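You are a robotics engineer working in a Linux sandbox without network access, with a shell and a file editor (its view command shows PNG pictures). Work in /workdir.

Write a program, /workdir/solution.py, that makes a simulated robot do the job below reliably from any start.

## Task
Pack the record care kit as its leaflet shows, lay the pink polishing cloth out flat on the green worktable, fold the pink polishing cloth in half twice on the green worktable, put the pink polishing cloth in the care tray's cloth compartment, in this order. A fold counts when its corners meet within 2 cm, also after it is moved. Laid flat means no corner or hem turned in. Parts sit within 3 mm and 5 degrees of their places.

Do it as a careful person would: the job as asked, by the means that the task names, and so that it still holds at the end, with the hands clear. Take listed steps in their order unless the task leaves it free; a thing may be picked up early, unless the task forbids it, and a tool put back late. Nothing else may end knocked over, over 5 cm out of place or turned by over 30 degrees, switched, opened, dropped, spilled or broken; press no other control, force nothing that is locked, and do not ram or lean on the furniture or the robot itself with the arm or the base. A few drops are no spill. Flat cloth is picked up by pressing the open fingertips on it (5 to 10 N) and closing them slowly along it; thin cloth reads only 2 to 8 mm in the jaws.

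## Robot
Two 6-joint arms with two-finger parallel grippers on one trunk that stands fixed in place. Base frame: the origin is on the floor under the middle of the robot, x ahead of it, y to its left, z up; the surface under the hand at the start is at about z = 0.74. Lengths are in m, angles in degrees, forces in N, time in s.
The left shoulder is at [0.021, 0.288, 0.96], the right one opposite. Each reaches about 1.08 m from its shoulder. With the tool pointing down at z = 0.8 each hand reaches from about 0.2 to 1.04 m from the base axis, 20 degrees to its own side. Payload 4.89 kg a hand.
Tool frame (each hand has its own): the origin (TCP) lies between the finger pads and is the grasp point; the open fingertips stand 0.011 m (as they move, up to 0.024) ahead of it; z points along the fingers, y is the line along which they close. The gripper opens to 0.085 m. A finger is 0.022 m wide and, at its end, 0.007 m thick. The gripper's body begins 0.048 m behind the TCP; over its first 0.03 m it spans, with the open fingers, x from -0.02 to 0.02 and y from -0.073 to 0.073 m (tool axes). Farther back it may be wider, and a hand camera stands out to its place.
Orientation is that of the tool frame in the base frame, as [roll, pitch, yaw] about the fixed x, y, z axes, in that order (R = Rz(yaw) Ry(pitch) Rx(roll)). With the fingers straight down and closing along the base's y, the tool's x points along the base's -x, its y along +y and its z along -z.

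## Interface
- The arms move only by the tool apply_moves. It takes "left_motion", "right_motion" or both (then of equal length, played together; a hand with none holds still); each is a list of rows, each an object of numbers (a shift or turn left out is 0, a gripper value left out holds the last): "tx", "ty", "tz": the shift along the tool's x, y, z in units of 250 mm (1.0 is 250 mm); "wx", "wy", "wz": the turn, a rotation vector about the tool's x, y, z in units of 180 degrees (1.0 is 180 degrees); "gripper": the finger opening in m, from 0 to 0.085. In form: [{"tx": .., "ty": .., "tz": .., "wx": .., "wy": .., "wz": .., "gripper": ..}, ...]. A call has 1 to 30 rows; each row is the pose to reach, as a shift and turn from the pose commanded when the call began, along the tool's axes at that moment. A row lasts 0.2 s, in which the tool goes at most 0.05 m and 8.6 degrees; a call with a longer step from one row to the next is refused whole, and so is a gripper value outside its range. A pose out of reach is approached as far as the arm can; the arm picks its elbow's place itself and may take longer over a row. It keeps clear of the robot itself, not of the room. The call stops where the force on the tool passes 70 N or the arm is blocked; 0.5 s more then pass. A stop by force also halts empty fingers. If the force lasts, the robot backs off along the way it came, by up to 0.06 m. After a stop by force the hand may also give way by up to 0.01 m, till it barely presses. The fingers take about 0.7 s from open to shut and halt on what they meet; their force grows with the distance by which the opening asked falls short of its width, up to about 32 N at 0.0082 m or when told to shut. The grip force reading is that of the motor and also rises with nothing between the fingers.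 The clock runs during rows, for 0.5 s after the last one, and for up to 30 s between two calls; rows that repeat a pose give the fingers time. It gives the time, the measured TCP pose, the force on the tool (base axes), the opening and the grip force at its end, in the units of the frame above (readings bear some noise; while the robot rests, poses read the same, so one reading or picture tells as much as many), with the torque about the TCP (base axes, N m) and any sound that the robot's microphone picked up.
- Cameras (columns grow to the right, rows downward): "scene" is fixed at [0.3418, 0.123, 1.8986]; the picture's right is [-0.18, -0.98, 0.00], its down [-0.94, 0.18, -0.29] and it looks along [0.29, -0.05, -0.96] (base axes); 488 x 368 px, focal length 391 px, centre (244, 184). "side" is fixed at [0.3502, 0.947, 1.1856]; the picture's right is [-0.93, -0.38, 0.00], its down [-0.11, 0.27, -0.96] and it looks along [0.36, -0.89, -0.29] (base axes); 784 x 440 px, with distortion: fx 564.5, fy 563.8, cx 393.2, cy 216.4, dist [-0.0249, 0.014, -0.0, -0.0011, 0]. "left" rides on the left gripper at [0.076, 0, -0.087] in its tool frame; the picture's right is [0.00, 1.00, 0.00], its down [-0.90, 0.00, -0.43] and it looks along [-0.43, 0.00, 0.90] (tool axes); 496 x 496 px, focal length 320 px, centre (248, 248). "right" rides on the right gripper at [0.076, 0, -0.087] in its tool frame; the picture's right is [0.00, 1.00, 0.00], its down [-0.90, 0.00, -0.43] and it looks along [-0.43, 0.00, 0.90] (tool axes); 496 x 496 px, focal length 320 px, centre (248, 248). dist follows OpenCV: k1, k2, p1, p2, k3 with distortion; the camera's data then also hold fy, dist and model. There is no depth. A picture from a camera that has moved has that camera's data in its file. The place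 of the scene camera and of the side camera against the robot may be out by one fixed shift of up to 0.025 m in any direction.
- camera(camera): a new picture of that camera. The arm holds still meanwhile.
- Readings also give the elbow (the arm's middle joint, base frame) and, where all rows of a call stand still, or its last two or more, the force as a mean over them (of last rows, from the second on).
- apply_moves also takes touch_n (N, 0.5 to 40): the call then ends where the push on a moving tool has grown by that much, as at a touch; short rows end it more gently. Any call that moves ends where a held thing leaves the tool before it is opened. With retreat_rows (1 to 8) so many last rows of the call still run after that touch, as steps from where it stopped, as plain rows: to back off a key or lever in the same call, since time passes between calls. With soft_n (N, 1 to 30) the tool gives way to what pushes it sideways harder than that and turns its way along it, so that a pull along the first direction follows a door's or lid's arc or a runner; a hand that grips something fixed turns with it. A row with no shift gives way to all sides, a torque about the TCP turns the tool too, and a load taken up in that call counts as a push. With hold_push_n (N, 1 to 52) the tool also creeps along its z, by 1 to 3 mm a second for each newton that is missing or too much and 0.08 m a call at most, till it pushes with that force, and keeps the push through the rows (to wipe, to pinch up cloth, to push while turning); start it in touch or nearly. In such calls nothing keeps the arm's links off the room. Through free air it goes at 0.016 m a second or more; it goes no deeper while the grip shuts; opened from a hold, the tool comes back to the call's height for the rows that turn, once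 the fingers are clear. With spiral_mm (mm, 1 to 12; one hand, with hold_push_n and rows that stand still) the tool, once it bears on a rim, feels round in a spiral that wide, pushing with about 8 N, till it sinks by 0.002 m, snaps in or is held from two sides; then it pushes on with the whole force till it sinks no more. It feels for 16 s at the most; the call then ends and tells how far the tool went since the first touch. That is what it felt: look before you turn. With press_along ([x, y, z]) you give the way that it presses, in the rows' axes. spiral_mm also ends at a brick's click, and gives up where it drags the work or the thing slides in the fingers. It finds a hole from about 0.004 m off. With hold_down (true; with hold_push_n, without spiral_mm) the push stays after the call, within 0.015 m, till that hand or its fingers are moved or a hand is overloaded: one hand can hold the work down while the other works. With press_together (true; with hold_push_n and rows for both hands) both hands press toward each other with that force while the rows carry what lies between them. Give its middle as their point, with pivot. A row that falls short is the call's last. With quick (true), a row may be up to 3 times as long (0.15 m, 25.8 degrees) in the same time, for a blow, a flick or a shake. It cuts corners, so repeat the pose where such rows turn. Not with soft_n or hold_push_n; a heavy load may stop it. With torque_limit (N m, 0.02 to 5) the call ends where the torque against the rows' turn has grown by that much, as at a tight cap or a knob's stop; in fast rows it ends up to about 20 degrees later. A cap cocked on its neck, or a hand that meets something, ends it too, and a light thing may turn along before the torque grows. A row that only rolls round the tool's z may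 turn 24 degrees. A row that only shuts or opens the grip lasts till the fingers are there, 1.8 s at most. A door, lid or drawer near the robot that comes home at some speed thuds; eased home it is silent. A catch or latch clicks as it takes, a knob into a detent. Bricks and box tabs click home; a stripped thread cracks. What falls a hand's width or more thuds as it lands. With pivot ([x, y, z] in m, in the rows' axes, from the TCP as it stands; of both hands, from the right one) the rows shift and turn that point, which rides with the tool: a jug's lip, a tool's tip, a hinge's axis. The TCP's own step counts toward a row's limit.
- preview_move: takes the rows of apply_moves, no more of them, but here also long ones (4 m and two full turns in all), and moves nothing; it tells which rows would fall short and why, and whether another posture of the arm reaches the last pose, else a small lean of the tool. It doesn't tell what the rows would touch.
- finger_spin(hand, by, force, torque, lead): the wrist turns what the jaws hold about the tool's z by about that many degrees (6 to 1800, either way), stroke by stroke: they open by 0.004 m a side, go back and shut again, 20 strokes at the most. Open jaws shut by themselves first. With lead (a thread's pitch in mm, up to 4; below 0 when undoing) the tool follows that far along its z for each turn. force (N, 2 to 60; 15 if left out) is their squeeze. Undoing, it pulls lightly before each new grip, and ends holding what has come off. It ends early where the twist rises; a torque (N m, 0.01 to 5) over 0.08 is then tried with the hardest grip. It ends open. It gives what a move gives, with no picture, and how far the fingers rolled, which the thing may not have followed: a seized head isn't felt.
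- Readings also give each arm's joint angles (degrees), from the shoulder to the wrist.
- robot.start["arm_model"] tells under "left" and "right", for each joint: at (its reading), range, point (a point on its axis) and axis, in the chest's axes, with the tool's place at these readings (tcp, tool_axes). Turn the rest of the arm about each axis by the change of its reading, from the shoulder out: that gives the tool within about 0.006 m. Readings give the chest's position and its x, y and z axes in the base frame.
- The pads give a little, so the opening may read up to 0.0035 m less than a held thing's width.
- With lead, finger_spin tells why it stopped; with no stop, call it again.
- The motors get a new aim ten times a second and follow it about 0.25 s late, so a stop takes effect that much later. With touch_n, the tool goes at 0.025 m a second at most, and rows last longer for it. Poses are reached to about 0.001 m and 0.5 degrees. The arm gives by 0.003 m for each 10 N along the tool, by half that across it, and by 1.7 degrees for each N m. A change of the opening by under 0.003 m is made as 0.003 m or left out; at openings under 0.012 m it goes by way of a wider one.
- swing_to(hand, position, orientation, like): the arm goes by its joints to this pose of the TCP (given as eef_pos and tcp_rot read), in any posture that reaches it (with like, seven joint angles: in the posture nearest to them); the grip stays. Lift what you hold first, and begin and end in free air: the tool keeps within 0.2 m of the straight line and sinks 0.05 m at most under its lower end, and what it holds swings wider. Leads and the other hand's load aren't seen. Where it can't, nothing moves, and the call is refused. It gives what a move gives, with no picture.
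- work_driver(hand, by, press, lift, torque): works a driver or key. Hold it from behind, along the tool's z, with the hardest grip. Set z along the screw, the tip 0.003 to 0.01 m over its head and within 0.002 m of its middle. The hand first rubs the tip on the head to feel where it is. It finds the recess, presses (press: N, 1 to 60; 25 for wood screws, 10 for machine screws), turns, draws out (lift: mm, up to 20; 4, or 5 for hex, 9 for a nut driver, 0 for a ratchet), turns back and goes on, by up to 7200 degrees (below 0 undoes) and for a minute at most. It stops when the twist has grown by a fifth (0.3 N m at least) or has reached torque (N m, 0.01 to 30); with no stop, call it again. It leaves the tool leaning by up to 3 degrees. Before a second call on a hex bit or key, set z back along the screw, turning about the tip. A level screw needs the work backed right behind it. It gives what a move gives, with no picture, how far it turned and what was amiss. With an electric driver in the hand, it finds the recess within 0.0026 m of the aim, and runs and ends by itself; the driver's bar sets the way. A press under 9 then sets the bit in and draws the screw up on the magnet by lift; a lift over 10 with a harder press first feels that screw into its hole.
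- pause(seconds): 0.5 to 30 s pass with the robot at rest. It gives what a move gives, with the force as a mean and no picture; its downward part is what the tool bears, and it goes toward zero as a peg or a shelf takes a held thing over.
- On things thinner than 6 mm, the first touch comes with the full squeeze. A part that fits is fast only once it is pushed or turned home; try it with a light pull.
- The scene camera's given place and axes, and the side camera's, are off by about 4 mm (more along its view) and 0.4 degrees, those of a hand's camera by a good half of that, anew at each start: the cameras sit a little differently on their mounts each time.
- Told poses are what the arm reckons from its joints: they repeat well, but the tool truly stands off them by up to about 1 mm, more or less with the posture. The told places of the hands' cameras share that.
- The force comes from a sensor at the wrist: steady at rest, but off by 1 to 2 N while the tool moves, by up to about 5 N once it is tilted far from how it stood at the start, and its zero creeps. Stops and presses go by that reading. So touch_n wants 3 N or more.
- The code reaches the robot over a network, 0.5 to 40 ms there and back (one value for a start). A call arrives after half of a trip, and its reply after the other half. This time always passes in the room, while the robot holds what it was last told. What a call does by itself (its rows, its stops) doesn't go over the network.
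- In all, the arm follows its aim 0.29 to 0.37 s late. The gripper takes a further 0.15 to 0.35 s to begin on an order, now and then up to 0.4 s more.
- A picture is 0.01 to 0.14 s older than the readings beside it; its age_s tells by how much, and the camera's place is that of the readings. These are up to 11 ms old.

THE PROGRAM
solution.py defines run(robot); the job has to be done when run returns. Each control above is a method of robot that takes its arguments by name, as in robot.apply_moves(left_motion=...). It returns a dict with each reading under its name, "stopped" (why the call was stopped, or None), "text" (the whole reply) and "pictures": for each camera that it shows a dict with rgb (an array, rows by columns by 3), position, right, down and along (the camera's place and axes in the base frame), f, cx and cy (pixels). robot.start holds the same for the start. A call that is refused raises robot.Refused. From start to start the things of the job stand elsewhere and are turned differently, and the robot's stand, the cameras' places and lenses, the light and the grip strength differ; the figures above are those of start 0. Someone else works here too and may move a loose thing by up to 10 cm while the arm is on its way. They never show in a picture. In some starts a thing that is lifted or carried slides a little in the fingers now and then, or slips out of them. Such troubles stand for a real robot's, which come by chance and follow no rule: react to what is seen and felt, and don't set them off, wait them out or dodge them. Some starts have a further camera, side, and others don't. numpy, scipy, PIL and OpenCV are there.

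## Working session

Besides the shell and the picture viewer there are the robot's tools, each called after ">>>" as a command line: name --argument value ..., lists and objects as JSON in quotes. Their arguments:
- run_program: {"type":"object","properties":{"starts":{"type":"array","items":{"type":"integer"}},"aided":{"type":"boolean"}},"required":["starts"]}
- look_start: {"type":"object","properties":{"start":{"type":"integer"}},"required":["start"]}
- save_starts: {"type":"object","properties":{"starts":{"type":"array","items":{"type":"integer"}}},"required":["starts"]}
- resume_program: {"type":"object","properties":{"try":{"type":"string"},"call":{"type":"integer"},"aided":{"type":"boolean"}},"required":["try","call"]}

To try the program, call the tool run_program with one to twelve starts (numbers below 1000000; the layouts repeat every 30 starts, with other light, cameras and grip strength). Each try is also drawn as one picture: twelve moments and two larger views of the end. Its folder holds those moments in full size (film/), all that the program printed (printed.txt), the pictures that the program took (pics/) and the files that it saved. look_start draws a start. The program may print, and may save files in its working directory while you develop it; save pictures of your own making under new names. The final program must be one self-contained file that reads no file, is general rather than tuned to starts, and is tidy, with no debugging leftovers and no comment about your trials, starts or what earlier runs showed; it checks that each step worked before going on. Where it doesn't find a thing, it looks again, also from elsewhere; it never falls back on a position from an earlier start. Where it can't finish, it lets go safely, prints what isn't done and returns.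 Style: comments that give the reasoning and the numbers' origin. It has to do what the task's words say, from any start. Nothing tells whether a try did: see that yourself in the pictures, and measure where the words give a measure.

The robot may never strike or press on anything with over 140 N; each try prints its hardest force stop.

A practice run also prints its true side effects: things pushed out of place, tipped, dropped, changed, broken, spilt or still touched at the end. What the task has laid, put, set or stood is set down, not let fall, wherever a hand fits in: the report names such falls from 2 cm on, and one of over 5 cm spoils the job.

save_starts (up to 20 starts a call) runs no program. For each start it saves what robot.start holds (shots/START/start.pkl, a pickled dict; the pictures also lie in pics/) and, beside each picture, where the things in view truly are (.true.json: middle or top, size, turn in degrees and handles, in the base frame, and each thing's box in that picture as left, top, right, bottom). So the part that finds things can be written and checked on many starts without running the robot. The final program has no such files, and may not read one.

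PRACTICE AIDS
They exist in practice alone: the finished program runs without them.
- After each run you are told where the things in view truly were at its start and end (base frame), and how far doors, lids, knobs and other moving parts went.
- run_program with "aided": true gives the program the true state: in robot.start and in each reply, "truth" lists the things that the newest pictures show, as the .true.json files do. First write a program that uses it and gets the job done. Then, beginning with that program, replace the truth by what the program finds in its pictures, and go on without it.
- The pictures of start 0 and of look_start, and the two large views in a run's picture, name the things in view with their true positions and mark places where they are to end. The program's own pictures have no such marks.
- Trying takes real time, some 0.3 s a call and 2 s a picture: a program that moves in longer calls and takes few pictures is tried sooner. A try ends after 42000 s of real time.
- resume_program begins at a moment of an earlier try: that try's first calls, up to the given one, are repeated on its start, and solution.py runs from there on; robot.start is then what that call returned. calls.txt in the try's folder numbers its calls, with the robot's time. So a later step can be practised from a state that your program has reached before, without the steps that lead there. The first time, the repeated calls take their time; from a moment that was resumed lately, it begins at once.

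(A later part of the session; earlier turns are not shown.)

```bash
cd /workdir; cat src/64_flatten.py src/66_fold.py src/90_run.py
```

```text
# ------------------------------------------------------------------------------------------------
# Laying the cloth flat
# ------------------------------------------------------------------------------------------------

# A corner pinch's distance behind the tip, and its opening. Astride the corner, the fingers stand on the
# table and buckle up all that lies between them. On top of it, they gather the upper layer alone.
ASTRIDE, ON_TOP = ((0.013, 0.060), (0.018, 0.070)), (0.028, 0.046)
HANG_Z = TABLE_Z + 0.34             # from here the cloth hangs free, whichever points are held
HEM_APART = CLOTH_SIDE - 0.022       # the fingertips' distance with a hem just straight between them
FLATTEN_ROUNDS = 24


def lies_flat(cloth, share=0.95):
    """Whether the outline has that share of the cloth's area, its sides' length and four square corners.

    Ripples take up to 5 % off the area, a hem turned in by a finger's width 8 %. A corner turned in
    leaves two blunt ones, and hems that are rolled toward a corner make it pointed.
    """
    square = [corner.tip for corner in cloth.corners() if 60 < corner.angle < 110]
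    return (cloth.area > share * CLOTH_SIDE ** 2 and cloth.sides().min() > (share - 0.025) * CLOTH_SIDE
            and all(any(dist(tip, point) < 0.008 for tip in square) for point in cloth.quad()))


class Flattener(ClothHands):
    """Opens the cloth by hanging it from two corners and dragging it down onto the table."""

    def __init__(self, bench):
        super().__init__(bench)
        self.tried = []             # places where the hands have just been; other corners go before these
        self.stuck = False          # whether the last spreading opened the cloth no further

    @property
    def landing(self):
        """Where a corner is drawn to: the spot's corner nearest to the right arm."""
        return self.spot - [0.10, 0.11]

    def worth(self, corner):
        return corner.chance * 0.4 ** sum(dist(corner.tip, point) < 0.04 for point in self.tried)

    def facing(self, corner):
        return unit(self.landing - corner.tip) @ corner.out

    def pairs(self, cloth, corners):
        """Pairs of corners with their worth as the two ends of a hem, best first."""
        rated = []
        for a, b in itertools.combinations(corners, 2):
            apart = dist(a.tip, b.tip) / CLOTH_SIDE
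            # A hem in sight is no longer than the cloth's side; hung by a diagonal, the cloth stays doubled.
            fit = 0.04 if apart > 1.06 else apart ** 1.5 * (1.0 if cloth.between(a, b) < 1.07 * CLOTH_SIDE else 0.15)
            if apart > 0.35:
                rated.append((self.worth(a) * self.worth(b) * fit, a, b))
        return sorted(rated, key=lambda entry: -entry[0])

    def pinches_for(self, hand, corner, yaw):
        ways = (ON_TOP, *ASTRIDE) if self.stuck and corner.angle > 75 else ASTRIDE
        fingers = [corner.tip - 0.016 * corner.out + side * left_of(corner.out) for side in (-0.035, 0.035)]
        return self.pinches(hand, yaw, [(corner.tip - depth * corner.out, opening) for depth, opening in ways],
                            ground=max(map(self.ground_at, fingers)))

    def hanging(self, way, apart, yaws, z):
        """Both hands' poses over the end of the spot from which the cloth is laid that way."""
        middle = self.spot - way * (CLOTH_SIDE / 2 + 0.04)
        return {hand: self.reaching(hand, level(middle + SIDES[hand] * apart / 2, z), yaws[hand]) for hand in HANDS}

    def plan_spread(self, cloth, **corners):
        """The pinches, final yaws and way of laying for two corners, or None if the arms can't take them."""
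        across = corners["left"].tip - corners["right"].tip
        apart, heading = np.linalg.norm(across), bearing(across)
        # The wrists meet unless the hands are side by side, or far apart with the left one ahead.
        if apart < np.interp(heading, (-5, 20, 45, 120), (0.235, 0.20, 0.14, 0.14), 1, 1):
            return None
        # The cloth stays on the side of the hem where it lies now, so that its corners aren't turned over.
        way = AHEAD * np.sign((cloth.points.mean(0) - corners["right"].tip) @ left_of(across))
        pinches, yaws = {}, {}
        for hand, side in SIDES.items():
            corner = corners[hand]
            turn = 90 - heading + wrap(bearing(way + side) - bearing(corner.out) - 90 + heading)
            for yaw in self.yaws_for(hand, corner.tip, bearing(-corner.out), self.spot + CLOTH_SIDE / 2 * side, turn):
                camera_between = toward(yaw) @ unit(across) * side[1] > 0.3
                if not pinches.get(hand) and (apart > 0.21 or not camera_between):
                    pinches[hand], yaws[hand] = self.pinches_for(hand, corner, yaw), yaw + turn
            if not pinches.get(hand) or self.ground_at(corner.tip) > TABLE_Z:
                return None
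        return pinches, yaws, way

    def spread(self, pinches, yaws, way):
        """Lift two corners, draw them apart till the cloth is taut, and lay it down behind them."""
        def apart():
            return dist(*map(self.tip, HANDS))

        taut_z = TABLE_Z + CLOTH_SIDE + 0.03
        if not self.take(**pinches):
            self.tried += [self.tip(hand)[:2] for hand in HANDS if not self.holds(hand)]
        elif (self.arms.move(**{hand: shifted(self.arms.aim[hand], 0.12 * UP) for hand in HANDS})
              and self.arms.move(**self.hanging(way, apart() - 0.01, yaws, HANG_Z))):
            taut = not self.arms.move(step=0.005, options={"touch_n": 3}, **self.hanging(way, HEM_APART, yaws, HANG_Z))
            if (self.holds(*HANDS) and self.arms.move(**self.hanging(way, apart() - 0.005 * taut, yaws, taut_z))
                    and self.drape(HANDS, way, CLOTH_SIDE - 0.01, 0.045)):
                self.unpinch(HANDS, 0.050)
                self.place, self.tried = self.spot, [self.tip(hand)[:2] for hand in HANDS]
        # If one hand has lost its corner on the way, the other lays the cloth out alone.
        holding = [hand for hand in HANDS if self.holds(hand)]
        if len(holding) == 1 and self.tip(holding[0])[2] > TABLE_Z + 0.05:
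            self.let_go(OTHER[holding[0]])
            self.arms.move(**{OTHER[holding[0]]: at_height(self.arms.aim[OTHER[holding[0]]], SAFE_Z + 0.1)})
            self.aside(OTHER[holding[0]])
            self.draw(holding[0], self.yaw(holding[0]), hang=True)
        else:
            self.let_go(*HANDS)

    def draw(self, hand, yaw, hang):
        """Bring the held corner to the landing with the rest trailing behind, low or after hanging it free."""
        start = self.spot + [0.12, 0.11 if hand == "left" else -0.02] if hang else self.tip(hand)[:2]
        way = unit(self.landing - start)
        path = [shifted(self.arms.aim[hand], 0.06 * UP), self.reaching(hand, level(start, HANG_Z), yaw)] if hang else []
        path += [self.reaching(hand, level(self.landing - back * way, TABLE_Z + z), yaw)
                 for back, z in ((0.03, 0.02), (0.0, 0.006))]
        if self.arms.move(step=0.035, **{hand: path}):
            self.place, self.tried = self.landing - 0.13 * way, [self.landing] if hang else []
        else:
            self.tried.append(start)
        self.let_go(hand)

    def pull(self, corner):
        """Draw one corner to where the right hand has room for it; tell whether a hand could get at it.

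        Dragged outward over the table, the cloth unrolls. A corner that faces elsewhere would be dragged
        over the heap, so then the cloth is hung up and laid down afresh.
        """
        away = self.landing - corner.tip
        hang = np.linalg.norm(away) < 0.08 or self.facing(corner) < -0.45 or self.ground_at(corner.tip) > TABLE_Z
        turn = wrap(bearing(-AHEAD - LEFT if hang else away) - bearing(corner.out))
        for hand in HANDS:
            for yaw in self.yaws_for(hand, corner.tip, bearing(-corner.out), self.landing, turn):
                pinches = self.pinches_for(hand, corner, yaw)
                if not pinches:
                    continue
                if self.take(**{hand: pinches}):
                    self.draw(hand, yaw + turn, hang)
                else:
                    self.tried.append(corner.tip)
                    self.let_go(hand)
                return True
        return False

    def lay_flat(self):
        """Work at the cloth till it lies flat, and return its outline."""
        area, pulled = 0.0, False
        for round_number in range(FLATTEN_ROUNDS):
            cloth = self.see()
            # Much handling leaves creases that don't lie down again, so a little more is allowed for them.
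            if lies_flat(cloth, 0.95 if round_number < 8 else 0.935):
                return cloth
            self.stuck, area = not self.stuck and cloth.area < 1.1 * area < 0.7 * CLOTH_SIDE ** 2, cloth.area
            corners = cloth.corners()
            # A heap hides its hems, so it is drawn out first. After a pull any fair pair of corners will do.
            pairs = self.pairs(cloth, corners) if pulled or area > 0.45 * CLOTH_SIDE ** 2 else []
            plans = (self.plan_spread(cloth, left=left, right=right) for worth, a, b in pairs
                     if worth >= (0.15 if pulled else 0.4) * pairs[0][0] for left, right in ((a, b), (b, a)))
            plan = next(filter(None, plans), None)
            if plan:
                self.spread(*plan)
            else:
                corners.sort(key=lambda corner: -self.worth(corner) * (1.3 + self.facing(corner)))
                blunt = [Corner(cloth.edge(out), out, 180, 0.0, 0.0) for out in (-AHEAD, LEFT, -LEFT, AHEAD)]
                if not any(map(self.pull, corners + blunt)):
                    break
            pulled = not plan
        raise GiveUp("the cloth could not be laid flat")


# ------------------------------------------------------------------------------------------------
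# Folding and stowing the cloth
# ------------------------------------------------------------------------------------------------

FOLD_OPENINGS = (0.046, 0.054, 0.040)   # narrower jaws raise no pleat, much wider ones a flat-topped one
STRIP_HEADING = 15                      # nearer to straight ahead, the two wrists would meet
END_PINCHES = ((0.015, 0.064), (0.021, 0.076))
STOW_REACH = 0.070                      # the held corners end this far along the compartment's diagonal
FOLD_TRIES = 5


def lies_folded(cloth, length):
    """Whether the outline is that of a neat fold, half the cloth's side wide and that long.

    A fold's bulge and the blur add some 5 mm to each span; layers that miss each other add their offset.
    """
    excess = cloth.spans() - [CLOTH_SIDE / 2, length]
    return (excess.min() > -0.015 and excess.max() < 0.018 and cloth.sides().min() > CLOTH_SIDE / 2 - 0.018
            and cloth.area > 0.9 * length * CLOTH_SIDE / 2)


class Folder(Flattener):
    """Folds the flat cloth twice and lays it into the tray."""

    def lay_doubled(self, heading, new_heading, way, end):
        """Lift the cloth by the two ends of the fold to be, turn it, and lay it down with that fold at `end`.

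        Its halves hang alike, so their corners meet without being aimed at.
        """
        apart, start, tracks = dist(*map(self.tip, HANDS)), end - 0.17 * way, {}
        for hand, side in SIDES.items():
            lean, yaw = self.lean(hand), self.yaw(hand)
            tracks[hand] = [with_tip(level(self.tip(hand), TABLE_Z + 0.13), yaw, lean)] + [
                self.reaching(hand, level(start + side[1] * apart / 2 * toward(heading + turn), TABLE_Z + 0.135),
                              yaw + turn, lean) for turn in np.linspace(0, new_heading - heading, 6)]
        self.place = end - 0.06 * way
        if self.arms.move(step=0.03, settle=2, **tracks):
            self.drape(HANDS, way, 0.115, 0.055, lean=30)

    def fold_once(self, cloth):
        """Double the cloth from the middles of its side hems, into a strip that points at the robot."""
        outs = {hand: cloth.axis(side) for hand, side in SIDES.items()}
        heading, way = bearing(outs["left"]), toward(STRIP_HEADING - 90)
        points = {hand: cloth.edge(out) - 0.010 * out for hand, out in outs.items()}
        if self.take(**{hand: self.pinches(hand, heading, [(points[hand], opening) for opening in FOLD_OPENINGS])
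                        for hand in HANDS}):
            self.lay_doubled(heading, STRIP_HEADING, way, self.spot + 0.05 * way)
        self.let_go(*HANDS)

    def fold_twice(self, cloth):
        """Double the strip from the middles of its long sides: its fold on the right, its hems on the left.

        The pads overhang the edges, so that both layers rise. The right hand leans off to leave the wrists room.
        """
        out = cloth.axis(LEFT)
        heading, way = bearing(out), left_of(out)
        hems, fold = cloth.edge(out) - 0.005 * out, cloth.edge(-out) + 0.009 * out
        left = self.pinches("left", heading - 180, [(hems, opening) for opening in FOLD_OPENINGS])
        right = self.pinches("right", heading, [(fold, opening) for opening in FOLD_OPENINGS], -5 * out)
        if self.take(FIRM_PRESS, left=left, right=right):
            self.lay_doubled(heading, heading, way, self.spot + 0.075 * way)
        self.let_go(*HANDS)

    def plan_stowing(self, tip, out):
        """A hand, its pinches, its yaw and its turn, and the way along which it lays the cloth into the tray."""
        ways = sorted(toward(bearing(self.bench.tray[:2, 0]) + 45 + 90 * np.arange(4)).T, key=lambda way: -way @ out)
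        for hand, way in itertools.product(("right", "left"), ways):
            turn, end = wrap(bearing(way) - bearing(out)), self.bay + STOW_REACH * way
            for yaw in self.yaws_for(hand, tip, bearing(-out), end, turn):
                pinches = self.pinches(hand, yaw, [(tip - depth * out, opening) for depth, opening in END_PINCHES])
                if pinches and self.is_clear(hand, with_tip(level(end, POCKET_FLOOR + 0.008), yaw + turn), 0.045):
                    return hand, pinches, yaw, turn, way
        return None

    @property
    def bay(self):
        return apply(self.bench.tray, [CLOTH_BAY[0], 0, 0])[:2]

    def stow(self, cloth):
        """Take the folded cloth astride its four loose corners, which can't part then, and lay it into the tray."""
        out = unit(cloth.axis(AHEAD) + cloth.axis(LEFT))
        tip = cloth.quad()[(cloth.quad() @ out).argmax()]
        plan = self.plan_stowing(tip, out)
        if plan is None:
            return
        hand, pinches, yaw, turn, way = plan
        if self.take(**{hand: pinches}):
            # The corners rise on an arc about the far corner, so that the layers don't slide on one another.
            path = [self.reaching(hand, level(tip - back * out, TABLE_Z + z), yaw)
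                    for back, z in ((0.03, 0.06), (0.08, 0.14), (0.10, 0.23))]
            start = self.bay + (STOW_REACH - 0.19) * way
            path += [self.reaching(hand, level(start, z), yaw + turn) for z in (TABLE_Z + 0.23, POCKET_FLOOR + 0.19)]
            if (self.arms.move(step=0.03, settle=2, **{hand: path})
                    and self.drape([hand], way, 0.165, 0.025, ground=POCKET_FLOOR, low=0.008)):
                self.unpinch([hand], 0.045)
                self.place = self.bay
        self.let_go(hand)

    def fold(self, cloth):
        """Fold the flat cloth twice; returns its outline, or None if a fold isn't neat."""
        for step, length, z in ((self.fold_once, CLOTH_SIDE, 0.002), (self.fold_twice, CLOTH_SIDE / 2, 0.004)):
            before = cloth.area
            for _ in range(3):
                step(cloth)
                cloth = self.see((0.34, 0.42, 0.48), TABLE_Z + z)
                if cloth.area < 0.95 * before:      # else the hands missed it, and it lies as it did
                    break
            if not lies_folded(cloth, length):
                return None
        return cloth

    def put_away(self, cloth):
        """Stow the folded cloth, and tell whether it then lies in its compartment, still folded."""
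        for _ in range(3):
            self.bench.track_tray([self.view_of(self.bench.tray[:2, 3], 0.36)])
            self.stow(cloth)
            cloth = self.see((0.30, 0.40), POCKET_FLOOR + 0.004)
            if self.ground_at(cloth.middle) > TABLE_Z:
                break
            cloth = Outline.find(cloth.view, TABLE_Z + 0.004)
            if not lies_folded(cloth, CLOTH_SIDE / 2):
                return False
        self.bench.track_tray([self.view_of(self.bench.tray[:2, 3], 0.36)])
        points = apply(inverse(self.bench.tray), np.insert(cloth.points, 2, 0, axis=1)) - [CLOTH_BAY[0], 0, 0]
        return outside(CLOTH_BAY[1], points).max() < 0.002 and lies_folded(cloth, CLOTH_SIDE / 2)

    def finish(self):
        """Lay flat, fold and stow; whatever goes amiss on the way, the cloth is laid flat again."""
        self.survey()
        for _ in range(FOLD_TRIES):
            cloth = self.fold(self.lay_flat())
            if cloth and self.put_away(cloth):
                return
        raise GiveUp("the cloth does not lie neatly folded in its compartment")


# ------------------------------------------------------------------------------------------------
# The job
# ------------------------------------------------------------------------------------------------

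def stand_clear(packer, folder):
    """Set down whatever is held, and take both hands up."""
    if packer.part is not None and packer.holding():
        try:
            packer.set_down()
        except GiveUp:
            # With no free place for it, the part goes down where the hand is.
            packer.arms.move(right=at_height(packer.arms.aim["right"], TABLE_Z), step=0.005, options={"touch_n": 4})
            packer.let_go(packer.width + RELEASE)
    holding = [hand for hand in HANDS if folder.holds(hand)]
    if holding and folder.bare is not None:
        folder.let_go(*holding)
    folder.rise()


def run(robot):
    bench = Bench(robot)
    packer, folder = Packer(bench), Folder(bench)
    undone = ["packing the kit", "laying the cloth flat, folding it and stowing it"]
    try:
        bench.take_stock()
        packer.pack_all()
        undone.pop(0)
        folder.finish()
        undone = ["the last check of the kit"]
        packer.pack_all()
        print("The kit is packed, and the cloth lies folded twice in its compartment.")
    except (GiveUp, robot.Refused) as trouble:
        print(f"Stopped, because {trouble}. Not done: {'; '.join(undone)}.")
    stand_clear(packer, folder)
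```

```bash
cd /workdir; cat dev/build.sh dev/c0.py dev/c2.py dev/r2.py dev/state2.py; ls dev; ls
```

```text
#!/bin/bash
cd /workdir; cat $(ls src/*.py | grep -v 90_run) dev/shim.py dev/trace.py "$@" > solution.py
def truth(tag):
    t = TRUTH.get('pink polishing cloth')
    if not t: return np.zeros((4, 3))
    C = np.array(t['own_corners']); d = lambda i, j: '%.0f' % (1000 * dist(C[i], C[j]))
    log('CLOTH', tag, *['%.0f,%.0f,%.0f' % tuple((c - [0, 0, TABLE_Z]) * 1000) for c in C], 'open', t['lies_open'], 'top %.0f' % (1000 * (t['top_z'] - TABLE_Z)), 'd', d(0, 1), d(1, 2), d(2, 3), d(3, 0), 'x', d(0, 2), d(1, 3)); LAST[:] = C; return C
LAST = np.zeros((4, 3))
def who(tip):
    d = dist(LAST[:, :2], tip); return '*%d' % d.argmin() if d.min() < 0.015 else '-'
_see = ClothHands.see
def see(self, *a, **k):
    o = _see(self, *a, **k); C = truth('see'); q = o.quad()
    log('  OUT sides', (dist(q, np.roll(q, -1, 0)) * 1000).round(), 'span', (1000 * o.spans()).round(), 'area %.3f' % (o.area / CLOTH_SIDE ** 2), 'FLAT' * bool(lies_flat(o)), o.real.all(), *['%.0f,%.0f:%.2f%s' % (*c.tip * 1000, c.chance, who(c.tip)) for c in sorted(o.corners(), key=lambda c: -c.chance)[:5]])
    return o
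ClothHands.see = see
_lg = ClothHands.let_go
def lg(self, *hands, **kw):
    SPY[0].camera('scene'); truth('letgo'); _lg(self, *hands, **kw)
ClothHands.let_go = lg
_dr = ClothHands.drape
def dr(self, hands, *a, **kw):
    SPY[0].camera('side' if 'side' in SPY[0].start.get('pictures', {'side': 1}) else 'scene'); truth('hanging')
    log('  GRIP', *['%s:%s/%.0f' % (h[0], dist(LAST, self.tip(h)).argmin(), 1000 * dist(LAST, self.tip(h)).min()) for h in hands], '%.0f' % (1000 * dist(*map(self.tip, HANDS))), a[0])
    return _dr(self, hands, *a, **kw)
ClothHands.drape = dr
_pi = ClothHands.close
def pi(self, hands, force):
    g = {h: self.arms.gap(h) for h in hands}; _pi(self, hands, force)
    log('  PINCH', *['%s %.0f,%.0f g%.0f lean%.0f -> %.1f;' % (h[0], *self.tip(h)[:2] * 1000, g[h] * 1000, np.hypot(*self.lean(h)), 1000 * self.arms.gap(h)) for h in hands])
ClothHands.close = pi
_su = ClothHands.survey
def su(self):
    _su(self); log('SPOT', self.spot, self.far_x, TRUTH.get('green worktable', {}).get('top'))
ClothHands.survey = su
trace(Flattener, 'spread', 'pull', 'draw', 'lay_flat', enter=True); trace(Folder, 'fold_once', 'fold_twice', 'stow', 'put_away', enter=True); trace(ClothHands, 'take', 'drape')

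def prepare(robot):
    """Stock, the two parts left of the board, survey."""
    r = Spy(robot); SPY.append(r); bench = Bench(r)
    bench.take_stock(); _pickle.dump((bench.mount, bench.tray), open('mount.pkl', 'wb'))
    if not _os.environ.get('NOPACK'):
        packer = Packer(bench)
        for part in [p for p in KIT if TN[p.name].startswith(('silver', 'blue'))]:
            for k in range(1, 5):
                if part not in bench.packed and (part not in bench.loose or part.middle(bench.loose[part])[1] > bench.tray[1, 3] + 0.12 or k > 1): packer.pack(part, k)
    f = Folder(bench); f.survey(); return r, f
def variant(n, salt=0):
    import zlib
    return zlib.crc32(repr((salt, SPY[0].start['pictures']['scene']['rgb'][::40, ::40].sum())).encode()) % n
def guarded(body):
    def run(robot):
        try: body(*prepare(robot)); log('DONE')
        except GiveUp as e: log('GIVEUP', e)
        except Exception:
            import traceback; log('CRASH', traceback.format_exc())
        SPY[0].camera('scene'); truth('end')
    return run
def cheat():
    """Corner chances and pairs from the truth."""
    def worth(self, c): return (1.0 if dist(LAST[:, :2], c.tip).min() < 0.009 else 0.3 if who(c.tip) != '-' else 0.05) * c.chance * 0.4 ** sum(dist(c.tip, p) < 0.04 for p in self.tried)
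    Flattener.worth = worth
    old = Flattener.pairs
    def pairs(self, cloth, corners):
        odd = lambda a, b: (dist(LAST[:, :2], a.tip).argmin() - dist(LAST[:, :2], b.tip).argmin()) % 2
        return sorted([(w * (1 if odd(a, b) else 0.05), a, b) for w, a, b in old(self, cloth, corners)], key=lambda e: -e[0])
    Flattener.pairs = pairs
LIMIT = [4800]
_see2 = ClothHands.see
def see2(self, *a, **k):
    if _time.time() - SPY[0].t0 > LIMIT[0] and SPY[0].tag.startswith('lay_flat'):
        _see2(self, *a, **k); raise GiveUp('dev time')
    return _see2(self, *a, **k)
ClothHands.see = see2
def body(r, f):
    f.survey = lambda: None
    f.finish()
run = guarded(body)

KEY = []
def resumed(body):
    def run(robot):
        import base64
        try:
            r = Spy(robot); SPY.append(r); r.camera('scene')
            key = min(STATE, key=lambda k: abs(TIMES[k] - r.start['time'])); KEY.append(key)
            bench = Bench(r); bench.mount, bench.tray = _pickle.loads(base64.b64decode(STATE[key][0])); bench.packed = list(KIT)
            f = Folder(bench); f.spot = np.array(STATE[key][1]); tx, ty = STATE[key][2]
            P = f.plan.points; f.bare = (P[..., 0] > tx - 0.32) & (P[..., 0] < tx + 0.27) & (P[..., 1] > ty + 0.19) & (P[..., 1] < ty + 0.69); f.far_x = tx + 0.21
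            f.place = truth('start')[:, :2].mean(0) - [0, 0.06]
            body(r, f); log('DONE')
        except GiveUp as e: log('GIVEUP', e)
        except Exception:
            import traceback; log('CRASH', traceback.format_exc())
        SPY[0].camera('scene'); truth('end')
    return run
def shot(tag, cams=('side',)):
    for c in cams: SPY[0].camera(c)
    return truth(tag)
STATE = {'040_start9': ('gASVYAIAAAAAAAB9lCiMBGxlZnSUjBZudW1weS5fY29yZS5tdWx0aWFycmF5lIwMX3JlY29uc3RydWN0lJOUjAVudW1weZSMB25kYXJyYXmUk5RLAIWUQwFilIeUUpQoSwFLBEsEhpRoBYwFZHR5cGWUk5SMAmY4lImIh5RSlChLA4wBPJROTk5K/////0r/////SwB0lGKJQ4AAAAAAAADwPwAAAAAAAAAAAAAAAAAAAAAAAAAAAAAAAAAAAAAAAAAAAAAAAAAA8D8AAAAAAAAAAAAAAAAAAAAAAAAAAAAAAAAAAAAAAAAAAAAAAAAAAPA/AAAAAAAAAAAAAAAAAAAAAAAAAAAAAAAAAAAAAAAAAAAAAAAAAADwP5R0lGKMBXJpZ2h0lGgEaAdLAIWUaAmHlFKUKEsBSwRLBIaUaBGJQ4BOqnR++//vP68azw5192A/zYjM4PMOF79wSgL3GPJEP9NBsa4U+GC/RGLXde7/7z/lIEiBouNsv1ROiOXGt14/muO4PcAkFT/pLMZBAORsP7vOkfPy/+8/gY/bmxUNMj8AAAAAAAAAAAAAAAAAAAAAAAAAAAAAAAAAAAAAAADwP5R0lGJ1aARoB0sAhZRoCYeUUpQoSwFLBEsEhpRoEYlDgPu7UpgJxD4/5HnXxP//7z8AAAAAAAAAAOxlk68YeeI/5HnXxP//77/qu1KYCcQ+PwAAAAAAAAAAr0QcjUPxz78AAAAAAAAAAAAAAAAAAAAA/v//////7z8AAAAAAAAAAAAAAAAAAAAAAAAAAAAAAAAAAAAAAAAAAAAAAAAAAPA/lHSUYoaULg==', [0.58, 0.15], [0.62, -0.23]), '040_start11': ('gASVYAIAAAAAAAB9lCiMBGxlZnSUjBZudW1weS5fY29yZS5tdWx0aWFycmF5lIwMX3JlY29uc3RydWN0lJOUjAVudW1weZSMB25kYXJyYXmUk5RLAIWUQwFilIeUUpQoSwFLBEsEhpRoBYwFZHR5cGWUk5SMAmY4lImIh5RSlChLA4wBPJROTk5K/////0r/////SwB0lGKJQ4AAAAAAAADwPwAAAAAAAAAAAAAAAAAAAAAAAAAAAAAAAAAAAAAAAAAAAAAAAAAA8D8AAAAAAAAAAAAAAAAAAAAAAAAAAAAAAAAAAAAAAAAAAAAAAAAAAPA/AAAAAAAAAAAAAAAAAAAAAAAAAAAAAAAAAAAAAAAAAAAAAAAAAADwP5R0lGKMBXJpZ2h0lGgEaAdLAIWUaAmHlFKUKEsBSwRLBIaUaBGJQ4CGH3z43f/vPwTS6IBh90I/bnqg8Yg2dz/YdAcB+JhWvzxlkQcTOEO/2HK1s/3/7z+/c5OIF0VWPwVOIVlDjku/p/d5FrQ1d79Ei3zo8FJWv2DldWLc/+8/aSNVIduCRb8AAAAAAAAAAAAAAAAAAAAAAAAAAAAAAAAAAAAAAADwP5R0lGJ1aARoB0sAhZRoCYeUUpQoSwFLBEsEhpRoEYlDgKCPAXwyOkA/Gx0rvv//7z8AAAAAAAAAAA9ONcO4eOI/HR0rvv//77+TjwF8MjpAPwAAAAAAAAAAnWwOUir6z78AAAAAAAAAAAAAAAAAAAAA+v//////7z8AAAAAAAAAAAAAAAAAAAAAAAAAAAAAAAAAAAAAAAAAAAAAAAAAAPA/lHSUYoaULg==',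 [0.58, 0.15], [0.62, -0.23]), '040_start14': ('gASVYAIAAAAAAAB9lCiMBGxlZnSUjBZudW1weS5fY29yZS5tdWx0aWFycmF5lIwMX3JlY29uc3RydWN0lJOUjAVudW1weZSMB25kYXJyYXmUk5RLAIWUQwFilIeUUpQoSwFLBEsEhpRoBYwFZHR5cGWUk5SMAmY4lImIh5RSlChLA4wBPJROTk5K/////0r/////SwB0lGKJQ4AAAAAAAADwPwAAAAAAAAAAAAAAAAAAAAAAAAAAAAAAAAAAAAAAAAAAAAAAAAAA8D8AAAAAAAAAAAAAAAAAAAAAAAAAAAAAAAAAAAAAAAAAAAAAAAAAAPA/AAAAAAAAAAAAAAAAAAAAAAAAAAAAAAAAAAAAAAAAAAAAAAAAAADwP5R0lGKMBXJpZ2h0lGgEaAdLAIWUaAmHlFKUKEsBSwRLBIaUaBGJQ4AqBKLj7P/vPyZhZ4tO/W4/3Z42g441YL9bQSaElmVIv3IBUKFH/G6/0Smn7vD/7z934SUQI3YwP9l0Ucsnzmk/wN47A4U3YD9/RXV8EvEvvxz5G9T7/+8/aJIQU1C7az8AAAAAAAAAAAAAAAAAAAAAAAAAAAAAAAAAAAAAAADwP5R0lGJ1aARoB0sAhZRoCYeUUpQoSwFLBEsEhpRoEYlDgJSnbiGTXCk/Iyfz9f//7z8AAAAAAAAAAILlbkStd+I/JCfz9f//778sp24hk1wpPwAAAAAAAAAA9ITflEzTyb8AAAAAAAAAAAAAAAAAAAAA/v//////7z8AAAAAAAAAAAAAAAAAAAAAAAAAAAAAAAAAAAAAAAAAAAAAAAAAAPA/lHSUYoaULg==', [0.58, 0.2], [0.62, -0.18])}
TIMES = {'040_start9': 303.5, '040_start11': 222, '040_start14': 215.5}
base0.py
base1.py
build.sh
c0.py
c1.py
c2.py
cf.py
cg.py
ch.py
cl.sh
colstat.py
coltab.py
cq.py
crop.py
cs.py
cx.py
e1.py
e2.py
e3.py
e4.py
e5.py
e6.py
e7.py
e8.py
f1.py
f2.py
f3.py
f4.py
fl.sh
flat.py
g1.py
g10.py
g11.py
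g2.py
g3.py
g4.py
g5.py
g6.py
g7.py
g8.py
g9.py
h1.py
h2.py
hang.py
ins.py
left.py
lg.sh
lib.py
log.txt
m1.py
mkstate.py
mock.py
mock2.py
mock3.py
mont.py
mounts.pkl
ov.py
ov.sh
ov2.py
p1.py
p2.py
prof.py
r0.py
r1.py
r2.py
res.sh
rs.sh
s1.py
sh.py
shim.py
state.py
state2.py
trace.py
tray_fit.py
util.py
v1.py
x1.py
x10.py
x11.py
x12.py
x2.py
x3.py
x4.py
x5.py
x6.py
x7.py
x8.py
x9.py
zs.py
__pycache__
dev
log.txt
pics
runs
shots
solution.py
src
src_v034
src_v035
src_v037
src_v040
start0
t1.py
t2.py
```

```bash
cd /workdir; cat dev/h2.py; cat dev/shim.py; cat dev/cq.py dev/zs.py dev/sh.py dev/ov.sh dev/cl.sh dev/fl.sh
```

```text
def raw(A, hand, rows, R):
    def row(z, g):
        v = R.T @ [0, 0, -z]
        return dict(tx=v[0] / 0.25, ty=v[1] / 0.25, tz=v[2] / 0.25, **({} if g is None else dict(gripper=g)))
    A.reply = A.robot.apply_moves(**{hand + '_motion': [row(*r) for r in rows]})
    return '%.0f/%.1f/%.1f' % (A.force(hand)[2], 1000 * A.gap(hand), 1000 * (A.pose(hand)[2, 3] - fingertip(A.gap(hand)) * -R[2, 2] - 0.011 * abs(R[2, 0]) - TABLE_Z))
def trial(self, cloth, s, overlap, lean, force, opening=0.046):
    out = cloth.axis(LEFT); heading = bearing(out); A = self.arms; mid = cloth.edge(out) + s * left_of(out)
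    off = cloth.points - mid; near = off[(abs(abs(off @ left_of(out)) - 0.026) < 0.004) & (off @ out > -0.04)]; hem = mid + out * (near @ out).mean()
    left = pinch_at(hem - (overlap - 0.011 * np.cos(np.radians(lean))) * out, heading - 180, opening, lean * out, TABLE_Z); R = left.frame[:3, :3]
    A.move(left=[shifted(left.frame, 0.014 * UP), shifted(left.frame, 0.004 * UP), shifted(left.frame, 0.003 * UP)], grip={'left': opening}, settle=1)
    C0 = shot('before', ('scene',)); d = 0.0025 + 0.0003 * force; e = fingertip(opening) - fingertip(0.030)
    notes = [raw(A, 'left', [(d / 2, None), (d, None), (d, None), (d + e / 2, 0.038), (d + e, 0.030)], R)]
    C = shot('up', ('left',))
    raw(A, 'left', [(-e / 2, 0.038), (-e, opening), (-e, opening), (-e - d - 0.012, None)], R); A.aim['left'] = shifted(A.aim['left'], 0.012 * UP)
    log('  PINCH', s, overlap, lean, force, *notes, 'moved', ((C - C0)[:, :2] @ left_of(out) * 1000).round())
def body(r, f):
    for s in PLACES:
        cloth = f.see((0.33, 0.4)); f.rise(); f.aside('right'); f.arms.travel(left=tool(level(cloth.middle + [0, 0.06], 0.82), -75), grip={'left': 0.046})
        for args in TRIALS: trial(f, cloth, s, *args)
        f.arms.travel(left=shifted(f.arms.aim['left'], 0.05 * UP))
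run = resumed(body)

# ---- development shim (not part of the final program)
import time as _time, pickle as _pickle, os as _os
np.set_printoptions(precision=4, suppress=True, linewidth=220)
_log = open('log.txt', 'w', buffering=1)
def log(*a): print(*a, file=_log)
TRUTH = {}
class Spy:
    """Wraps the robot: logs calls, keeps the truth, saves pictures with their data."""
    def __init__(s, robot):
        s._r = robot; s.Refused = robot.Refused; s.n = 0; s.t0 = _time.time(); s.tag = ''
        s.start = dict(robot.start); s.note(robot.start); s.last = s.start; s.calls = 0
        if 'left_eef_pos' not in s.start:
            s.start.update(robot.pause(seconds=0.5))
        if 'arm_model' not in s.start:
            s.start['arm_model'] = {'left': {'point': [[0.06, 0.42, 0]]}, 'right': {'point': [[0.06, -0.42, 0]]}}
        s.meta = []
    def note(s, r):
        for t in r.get('truth', []) or []: TRUTH[t['name']] = t
    def camera(s, camera):
        r = s._r.camera(camera=camera); s.note(r); s.calls += 1
        p = r['pictures'][camera]; s.n += 1
        _pickle.dump(dict(pic={k: (cv2.imencode('.png', v)[1] if k == 'rgb' else v) for k, v in p.items()}, camera=camera, truth=r.get('truth'), all=dict(TRUTH), tag=s.tag,
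                          last={k: v for k, v in s.last.items() if k not in ('pictures', 'truth', 'text')}), open('v%03d.pkl' % s.n, 'wb'))
        log(' [%d] pic v%03d' % (s.calls, s.n), camera, s.tag)
        return r
    def preview_move(s, **kw):
        r = s._r.preview_move(**kw); s.calls += 1
        if any('fall short' in k for k in r): log(' [%d] preview' % s.calls, r['text'].replace('\n', ' | ')[:300])
        return r
    def __getattr__(s, name):
        f = getattr(s._r, name)
        def call(**kw):
            t0 = _time.time(); r = f(**kw); s.last = r; s.calls += 1
            hs = [h for h in HANDS if h + '_motion' in kw] or HANDS
            n = len(kw.get(hs[0] + '_motion', []))
            log(' [%d]' % s.calls, name[:5], n, {k: v for k, v in kw.items() if 'motion' not in k} or '', 'real %.0f/%.0f' % (_time.time() - t0, _time.time() - s.t0), 't', r.get('time'), r['stopped'] or '',
                *[(h[0], r[h + '_eef_pos'], r[h + '_tcp_rot'], r[h + '_ft_force'], r[h + '_finger_gap']) for h in hs],
                *[l for l in r['text'].split('\n') if not l.startswith(('time', 'left', 'right', 'chest', 'truth'))])
            return r
        return call
"""cq.py cols RUN#k ... : chosen 'see' results, straightened and with stretched contrast"""
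import sys; from cs import *
ims=[];lab=[]
for a in sys.argv[2:]:
    run,ks=a.split('#'); S=sees(run)
    for k in ks.split(','):
        e=S[int(k)]; im=top(e,0.34,0.00105)[0]; ims.append((255*np.clip((im/255.-.1)*1.35,0,1)).astype('u1')); lab.append(f"{run[9:]}#{k} {e['open']}")
sheet(ims,int(sys.argv[1]),labels=lab)
"""zs.py cols scale RUN:n,n-m : pictures cropped about the cloth"""
import sys; from util import *; from scipy import ndimage
def crop(run,n,h=150):
    d=load(f'/workdir/runs/{run}/v{n:03d}.pkl'); im=d['pic']['rgb']; H,W=im.shape[:2]
    r,g,b=np.moveaxis(im.astype(float)+10,-1,0); m=ndimage.binary_opening((r>1.35*g)&(b>g)&(r>1.15*b),iterations=2); lb,k=ndimage.label(m)
    y,x=map(int,ndimage.center_of_mass(lb==np.bincount(lb.ravel())[1:].argmax()+1)) if k else (H//2,W//2)
    if d['camera'] in('left','right'): return (255*(im/255.)**0.7).astype('u1')[::1,::1][40:400,68:428].copy() if h>=180 else cv2.resize((255*(im[40:400,68:428]/255.)**0.7).astype('u1'),(2*h,2*h),interpolation=cv2.INTER_AREA)
    y=np.clip(y,h,H-h); x=np.clip(x,h,W-h); return (255*(im[y-h:y+h,x-h:x+h]/255.)**0.7).astype('u1')
if __name__=='__main__':
    ims=[];lab=[]; h=int(sys.argv[3])
    for a in sys.argv[4:]:
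        r,ns=a.split(':')
        for n in ns.split(','):
            for k in range(int(n.split('-')[0]),int(n.split('-')[-1])+1): ims.append(crop(r,k,h)); lab.append(f'{r[9:]} v{k}')
    sheet(ims,int(sys.argv[1]),scale=float(sys.argv[2]),labels=lab)
import sys; from util import *
# sh.py cols scale run:n,n,n ...
cols=int(sys.argv[1]); sc=float(sys.argv[2]); ims=[];lab=[]
for a in sys.argv[3:]:
    r,ns=a.split(':')
    for n in ns.split(','):
        if '-' in n: rng=range(int(n.split('-')[0]),int(n.split('-')[1])+1)
        else: rng=[int(n)]
        for k in rng:
            d=load(f'/workdir/runs/{r}/v{k:03d}.pkl'); ims.append(d['pic']['rgb']); lab.append(f"{r[4:]} v{k} {d['tag']}")
sheet(ims,cols,scale=sc,labels=lab)
#!/bin/bash
# ov.sh PREFIX: one line a start
for d in $(ls -d /workdir/runs/$1_start* | sort -V); do echo -n "${d##*start}: "; sed -n '/^SPOT/,$p' $d/log.txt | grep -E "^CLOTH (see)|^> (spread|pull|roll|wipe|fold|stow)|GIVEUP|CRASH|^DONE" | python3 -c "
import sys,re
o=[];last=''
for l in sys.stdin:
    w=l.split()
    if w[0]=='CLOTH':
        d=[int(x) for x in w[11:15]+w[16:18]]; s='%s/%s'%(w[7].lstrip('0'),w[9])
        if last=='fold_once': s+='(%d,%d)'%min((d[0],d[2]),(d[1],d[3]),key=sum)
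        if last in('fold_twice','stow'): s+='(%d)'%max(d)
        o.append(s)
    elif w[0]=='>': last=w[1]; o.append({'fold_once':'F1','fold_twice':'F2','roll_out':'roll','wipe':'w'}.get(w[1],w[1]))
    else: o.append(l.strip()[:50])
print(' '.join(o))"; done
#!/bin/bash
# cl.sh RUN [from,to] [width]: the cloth story
grep -E "^SPOT|^CLOTH (see|end)|OUT|^> (spread|pull|fold|stow|draw)|^< drape.*False|^< (lay_flat|put_away)|PINCH|GRIP|^DONE|STAYED|GIVEUP|CRASH|Error|OVERS|stopped" /workdir/runs/$1/log.txt | sed -n '/^SPOT/,$p' | grep -v "'touch_n': 3" | sed "s/real [0-9/]* //; s/ the commanded pose.*//; s/('[lr]'.*//; s/{left,right},{left,right},//; s/^CLOTH //" | cut -c1-${3:-170} | sed -n "${2:-1,60}p"
#!/bin/bash
# fl.sh RUN: the fold story
grep -E "^CLOTH (see|hanging|before|after|end|wiped|taken)|OUT|^> |PINCH|FOLDED|VAR|stopped|SHORT|GIVEUP|CRASH|Error|DONE|^< (drape|take).*False" /workdir/runs/$1/log.txt | sed -E "s/real [0-9]+\///; s/; the commanded pose.*//; s/\('[lr]'.*//; s/^CLOTH //; s/ (True|False) [0-9]+,[0-9-]+:.*//" | cut -c1-150
```

```bash
cd /workdir; for d in runs/047* runs/048*; do echo == $d; grep -E "PINCH" $d/log.txt | cut -c1-200; done; cat dev/h1.py; cat src/20_view.py | head -160
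```

```text
== runs/047_start11
  PINCH 0.0 0.005 20 0.046 15/46.8/2.2 16/30.0/2.3 15/12.4/2.2 28/6.3/1.9 5/6.1/2.2 moved [-21.  18.  17. -21.]
  PINCH -0.08 0.005 10 0.046 9/46.4/2.4 9/27.9/2.3 8/12.4/2.5 7/3.6/2.3 5/2.3/2.5 moved [ 1. 19. -0.  1.]
  PINCH 0.08 0.005 32 0.046 27/47.3/2.3 18/30.9/2.3 11/13.2/2.4 19/2.3/2.1 8/2.3/2.3 moved [-18.  -4.  -2.  -3.]
== runs/048_start11
  PINCH 0.0 0.026 0 18 17/28.8/2.1 moved [-12.  11.   9. -13.]
  PINCH 0.0 0.016 0 18 17/29.2/2.1 moved [-10.   8.   8. -10.]
  PINCH 0.0 0.007 0 18 17/29.2/1.8 moved [-10.   6.   6. -10.]
  PINCH 0.0 0.018 12 18 14/27.9/0.9 moved [-10.   9.   8.  -9.]
  PINCH 0.0 0.005 -12 18 19/29.6/1.0 moved [ -9.   7.   6. -10.]
  PINCH 0.0 0.026 15 18 14/27.3/1.1 moved [-11.   9.   8. -11.]
  PINCH -0.064 0.026 0 18 17/30.4/2.1 moved [1. 8. 6. 1.]
  PINCH -0.064 0.016 0 18 17/27.3/2.2 moved [-0.  7.  6. -1.]
  PINCH -0.064 0.007 0 18 17/30.0/1.8 moved [-1.  7.  7. -2.]
  PINCH -0.064 0.018 12 18 14/29.2/0.8 moved [-3.  8.  5. -3.]
  PINCH -0.064 0.005 -12 18 18/29.6/1.7 moved [-4. 10.  7. -3.]
  PINCH -0.064 0.026 15 18 15/28.3/2.1 moved [-10.  10.   7.  -9.]
  PINCH 0.064 0.026 0 18 18/28.3/2.2 moved [-8. -1.  0. -8.]
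  PINCH 0.064 0.016 0 18 18/28.3/2.1 moved [-12.   0.   0.  -9.]
  PINCH 0.064 0.007 0 18 24/28.8/1.9 moved [-10.   0.   0.  -9.]
  PINCH 0.064 0.018 12 18 19/28.8/1.1 moved [-12.  -1.  -1.  -9.]
  PINCH 0.064 0.005 -12 18 18/29.2/1.4 moved [-11.   0.   0. -10.]
  PINCH 0.064 0.026 15 18 13/28.3/1.5 moved [-11.  -1.  -1. -10.]
def raw(A, hand, rows):
    A.reply = A.robot.apply_moves(**{hand + '_motion': [dict(tz=z / 0.25, **({} if g is None else dict(gripper=g))) for z, g in rows]})
    return '%.0f/%.1f/%.1f' % (A.force(hand)[2], 1000 * A.gap(hand), 1000 * (A.pose(hand)[2, 3] + -fingertip(A.gap(hand)) - TABLE_Z))
def trial(self, cloth, s, inset, force, opening):
    out = cloth.axis(LEFT); heading = bearing(out); A = self.arms; hem = cloth.edge(out) + s * left_of(out)
    left = self.pinches("left", heading - 180, [(hem - inset * out, opening)])[0]
    A.aim['left'][2, 3] < 0.85 and A.move(left=shifted(A.aim['left'], 0.03 * UP)); A.travel(left=shifted(left.frame, 0.05 * UP), grip={'left': opening}); self.set_down(left=left)
    C0 = LAST.copy(); d = 0.001 + 0.0003 * force; notes = [raw(A, 'left', [(d / 2, None), (d, None), (d, None)])]; z = d; g0 = opening
    for gs in ((0.038, 0.030), (0.022, 0.014), (0.0,)):
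        rows = [(fingertip(g0) - fingertip(g), g) for g in gs]; notes.append(raw(A, 'left', rows)); z += rows[-1][0]; g0 = gs[-1]
    notes.append(raw(A, 'left', [(-z, None), (-z, None)]))
    self.lift(['left'], 0.010); C = shot('up', ('left',))
    log('  PINCH', s, inset, force, opening, *notes, 'moved', ((C - C0)[:, :2] @ left_of(out) * 1000).round())
    self.lift(['left'], -0.006); A.set_grip(left=0.03); self.lift(['left'], 0.03); shot('after', ('left',))
def body(r, f):
    cloth = f.see((0.33, 0.4)); f.rise(); f.aside('right'); f.arms.travel(left=tool(level(cloth.middle + [0, 0.06], 0.9), -75))
    for args in TRIALS: trial(f, cloth, *args)
run = resumed(body)
# ------------------------------------------------------------------------------------------------
# Pictures
# ------------------------------------------------------------------------------------------------

GAMMA = 2.2
TABLE_Z = 0.740
BOARD_Z = 0.749                     # the work board under the tray is 9 mm thick
CAMERA_IN_TOOL = pose([0.076, 0.0, -0.087],
                      np.column_stack([[0, 1, 0], unit([-0.903, 0, -0.43]), unit([-0.43, 0, 0.903])]))


def hand_blocks(opening):
    """The gripper as convex blocks in its tool frame, each given by its eight corners.

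    Pad and body sizes are those of the data sheet; the links between them thicken outward.
    """
    half, tip = opening / 2, fingertip(opening)
    knuckle = max(half + 0.031, 0.064)
    stations = [(tip, 0.011, half, half + 0.007), (tip - 0.018, 0.011, half, half + 0.009),
                (tip - 0.040, 0.015, half, half + 0.020), (-0.048, 0.020, 0.004, knuckle)]
    blocks = [[(x * width, side * y, z) for z, width, inner, outer in pair for x in (-1, 1) for y in (inner, outer)]
              for side in (-1, 1) for pair in zip(stations, stations[1:])]
    for xs, y, zs in (((-0.020, 0.020), knuckle, (-0.048, -0.078)), ((-0.040, 0.040), 0.060, (-0.078, -0.16))):
        blocks.append([(x, side * y, z) for z in zs for x in xs for side in (-1, 1)])
    return np.array(blocks)


class View:
    """A picture with its camera. `mount` corrects the told place of a hand camera."""

    def __init__(self, picture, mount=np.eye(4), opening=None):
        self.rgb = picture["rgb"].astype(np.float32)
        self.told = pose(picture["position"], np.column_stack([picture[k] for k in ("right", "down", "along")]))
        self.told[:3, :3] = Rotation.from_matrix(self.told[:3, :3]).as_matrix()
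        self.frame = self.told @ mount
        self.focal = picture["f"]
        self.centre = np.array([picture["cx"], picture["cy"]]) - 0.5
        self.clear = np.ones(self.rgb.shape[:2], np.float32)
        if opening is not None:
            for block in hand_blocks(opening)[:-1]:
                self.hide(apply(self.told @ inverse(CAMERA_IN_TOOL), block), margin=9)
        self.smooth = cv2.GaussianBlur(self.rgb, (0, 0), 1.0)
        self.light = cv2.GaussianBlur((self.rgb / 255) ** GAMMA, (0, 0), 0.8)
        self.code = ((self.smooth.astype(np.int32) >> 2) @ [4096, 64, 1]).astype(np.int32)

    def odds(self, name):
        return ODDS[self.code, COLOUR_NAMES.index(name)]

    def odds_at(self, pixels, colours):
        """The odds of these colours (by index) at these pixels; zero where the view is blocked."""
        column, row = np.moveaxis(np.clip(np.rint(pixels).astype(int), 0, len(self.code) - 1), -1, 0)
        return ODDS[self.code[row, column], colours] * self.sees(pixels)

    def grain(self):
        """Edge directions as doubled-angle vectors, of length 1 on a clear edge: sharp, and spread out."""
        across, down = (cv2.Sobel(self.smooth, -1, *order) / 8 for order in ((1, 0), (0, 1)))
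        field = np.dstack([(across ** 2 - down ** 2).mean(2), (2 * across * down).mean(2)])
        strength = np.linalg.norm(field, axis=2, keepdims=True)
        field /= strength + 0.5 * cv2.GaussianBlur(strength, (0, 0), 3.0)[..., None] + 3.0 ** 2
        return field, cv2.GaussianBlur(field, (0, 0), 1.5)

    @property
    def eye(self):
        return self.frame[:3, 3]

    def project(self, points, frame=None):
        frame = self.frame if frame is None else frame
        local = (np.asarray(points) - frame[:3, 3]) @ frame[:3, :3]
        return local[..., :2] / np.maximum(local[..., 2:], 1e-3) * self.focal + self.centre

    def on_plane(self, pixels, z):
        """Where the rays through these pixels meet the level plane at height z."""
        flat = (np.asarray(pixels, float) - self.centre) / self.focal
        rays = np.concatenate([flat, np.ones_like(flat[..., :1])], -1) @ self.frame[:3, :3].T
        return self.eye + rays * ((z - self.eye[2]) / np.minimum(rays[..., 2:], -1e-3))

    def hide(self, points, margin=3):
        """Mark the outline of something convex as blocking the view."""
        hull = cv2.convexHull(np.clip(self.project(points), -5000, 5000).astype(np.int32))
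        cv2.fillConvexPoly(self.clear, hull, 0.0)
        cv2.polylines(self.clear, [hull], True, 0.0, 2 * margin)

    @staticmethod
    def sample(image, pixels):
        """Bilinear values of an image at an array of pixels; zero outside it."""
        flat = np.asarray(pixels, np.float32).reshape(-1, 2)
        padded = np.resize(flat, (len(flat) // 1024 + 1, 1024, 2)) if len(flat) else np.zeros((1, 1, 2), np.float32)
        values = cv2.remap(image, padded, None, cv2.INTER_LINEAR)
        return values.reshape(-1, *image.shape[2:])[:len(flat)].reshape(np.shape(pixels)[:-1] + image.shape[2:])

    def sees(self, pixels):
        return self.sample(self.clear, pixels) > 0.99

    def normals(self, points, tangents):
        """Pixels of points on edges, and the edges' normals in the picture."""
        pixels = self.project(points)
        along = unit(self.project(points + 1e-4 * tangents) - pixels)
        return pixels, along[:, ::-1] * [1, -1]

    def find_edges(self, pixels, normals, reach, strength):
        """Search along each normal for the nearest strong step.

        strength turns the colour steps (point, offset, rgb) into numbers. Returns the pixels found
        and a weight for each, from 0 (nothing there) to 1.
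        """
        offsets = np.arange(-reach - 1, reach + 1.01, 0.5)
        line = pixels[:, None] + normals[:, None] * offsets[:, None]
        # The lens blurs light, not grey levels, so steps are found in linear light and then scaled back.
        light = self.sample(self.light, line)
        steps = strength((light[:, 2:] - light[:, :-2]) * 255 / GAMMA
                         / (light.mean(1, keepdims=True) + 0.005) ** (1 - 1 / GAMMA))
        offsets = offsets[2:-2]
        before, middle, after = steps[:, :-2], steps[:, 1:-1], steps[:, 2:]
        peaks = np.where((middle >= before) & (middle > after), np.maximum(middle, 0), 0)
        best = np.argmax(np.sqrt(peaks) * np.exp(-0.5 * (offsets / (0.8 * reach)) ** 2), axis=1)
        a, b, c, height = (values[np.arange(len(best)), best] for values in (before, middle, after, peaks))
        found = offsets[best] + 0.25 * (a - c) / np.minimum(a - 2 * b + c, -1e-6) * (height > 0)
        weight = height ** 2 / (height ** 2 + 5.0 ** 2)     # grain makes steps of 1 or 2 grey levels
        return pixels + normals * found[:, None], weight * self.sees(line[:, 0]) * self.sees(line[:, -1])


def robust_step(residuals, size, weights, scale, stiffness=0.0):
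    """The change of `size` numbers that best cancels residuals(change); those beyond `scale` count little."""
    base = residuals(np.zeros(size))
    slope = np.column_stack([(residuals(1e-5 * axis) - base) / 1e-5 for axis in np.eye(size)])
    change = np.zeros(size)
    for _ in range(4):
        trust = weights / (1 + ((base + slope @ change) / scale) ** 2)
        change = -np.linalg.solve(slope.T @ (slope * trust[:, None]) + np.eye(size) * (stiffness + 1e-3),
                                  slope.T @ (trust * base))
    return change


class Plan:
    """A level grid on the table, for pictures straightened to a view from above."""

    def __init__(self, low, high, cell):
        self.low, self.cell = np.array(low, float), cell
        self.shape = tuple(np.ceil((np.array(high) - self.low) / cell).astype(int))
        self.points = self.place(np.moveaxis(np.indices(self.shape), 0, -1))

    def place(self, index):
        return self.low + np.asarray(index) * self.cell

    def index(self, points):
        return (np.asarray(points)[..., :2] - self.low) / self.cell

    def read(self, image, points):
        return View.sample(image.astype(np.float32), self.index(points)[..., ::-1])

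    def straighten(self, view, image, z):
        """The image as it falls on the plane at height z, and where the view covers that plane."""
        pixels = view.project(np.dstack([self.points, np.full(self.shape, z)]))
        return view.sample(image, pixels), view.sees(pixels)
```

```bash
cd /workdir/dev; ls ../runs | tail -4; python sh.py 4 0.7 047_start11:3-10 && echo ok
```

```text
046_start9
047_start11
048_start11
mockTraceback (most recent call last):
  File "/workdir/dev/sh.py", line 10, in <module>
    d=load(f'/workdir/runs/{r}/v{k:03d}.pkl'); ims.append(d['pic']['rgb']); lab.append(f"{r[4:]} v{k} {d['tag']}")
  File "/workdir/dev/util.py", line 3, in load
    d=pickle.load(open(f,'rb')); d['pic']['rgb']=cv2.imdecode(d['pic']['rgb'],1); return d
                  ~~~~^^^^^^^^
FileNotFoundError: [Errno 2] No such file or directory: '/workdir/runs/047_start11/v010.pkl'
```

```bash
cd /workdir/dev; grep "pic v" ../runs/048_start11/log.txt | awk '{print $3,$4}' | tr '\n' ';'; grep "pic v" ../runs/047_start11/log.txt | awk '{print $3,$4}' | tr '\n' ';'; python sh.py 4 0.6 047_start11:3,5,7 048_start11:4,6,8,10,12,14,19,21,23 && echo ok
```

```text
v001 scene;v002 right;v003 scene;v004 left;v005 scene;v006 left;v007 scene;v008 left;v009 scene;v010 left;v011 scene;v012 left;v013 scene;v014 left;v015 right;v016 scene;v017 left;v018 scene;v019 left;v020 scene;v021 left;v022 scene;v023 left;v024 scene;v025 left;v026 scene;v027 left;v028 right;v029 scene;v030 left;v031 scene;v032 left;v033 scene;v034 left;v035 scene;v036 left;v037 scene;v038 left;v039 scene;v040 left;v041 scene;v001 scene;v002 right;v003 left;v004 left;v005 left;v006 left;v007 left;v008 left;v009 scene;ok
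```

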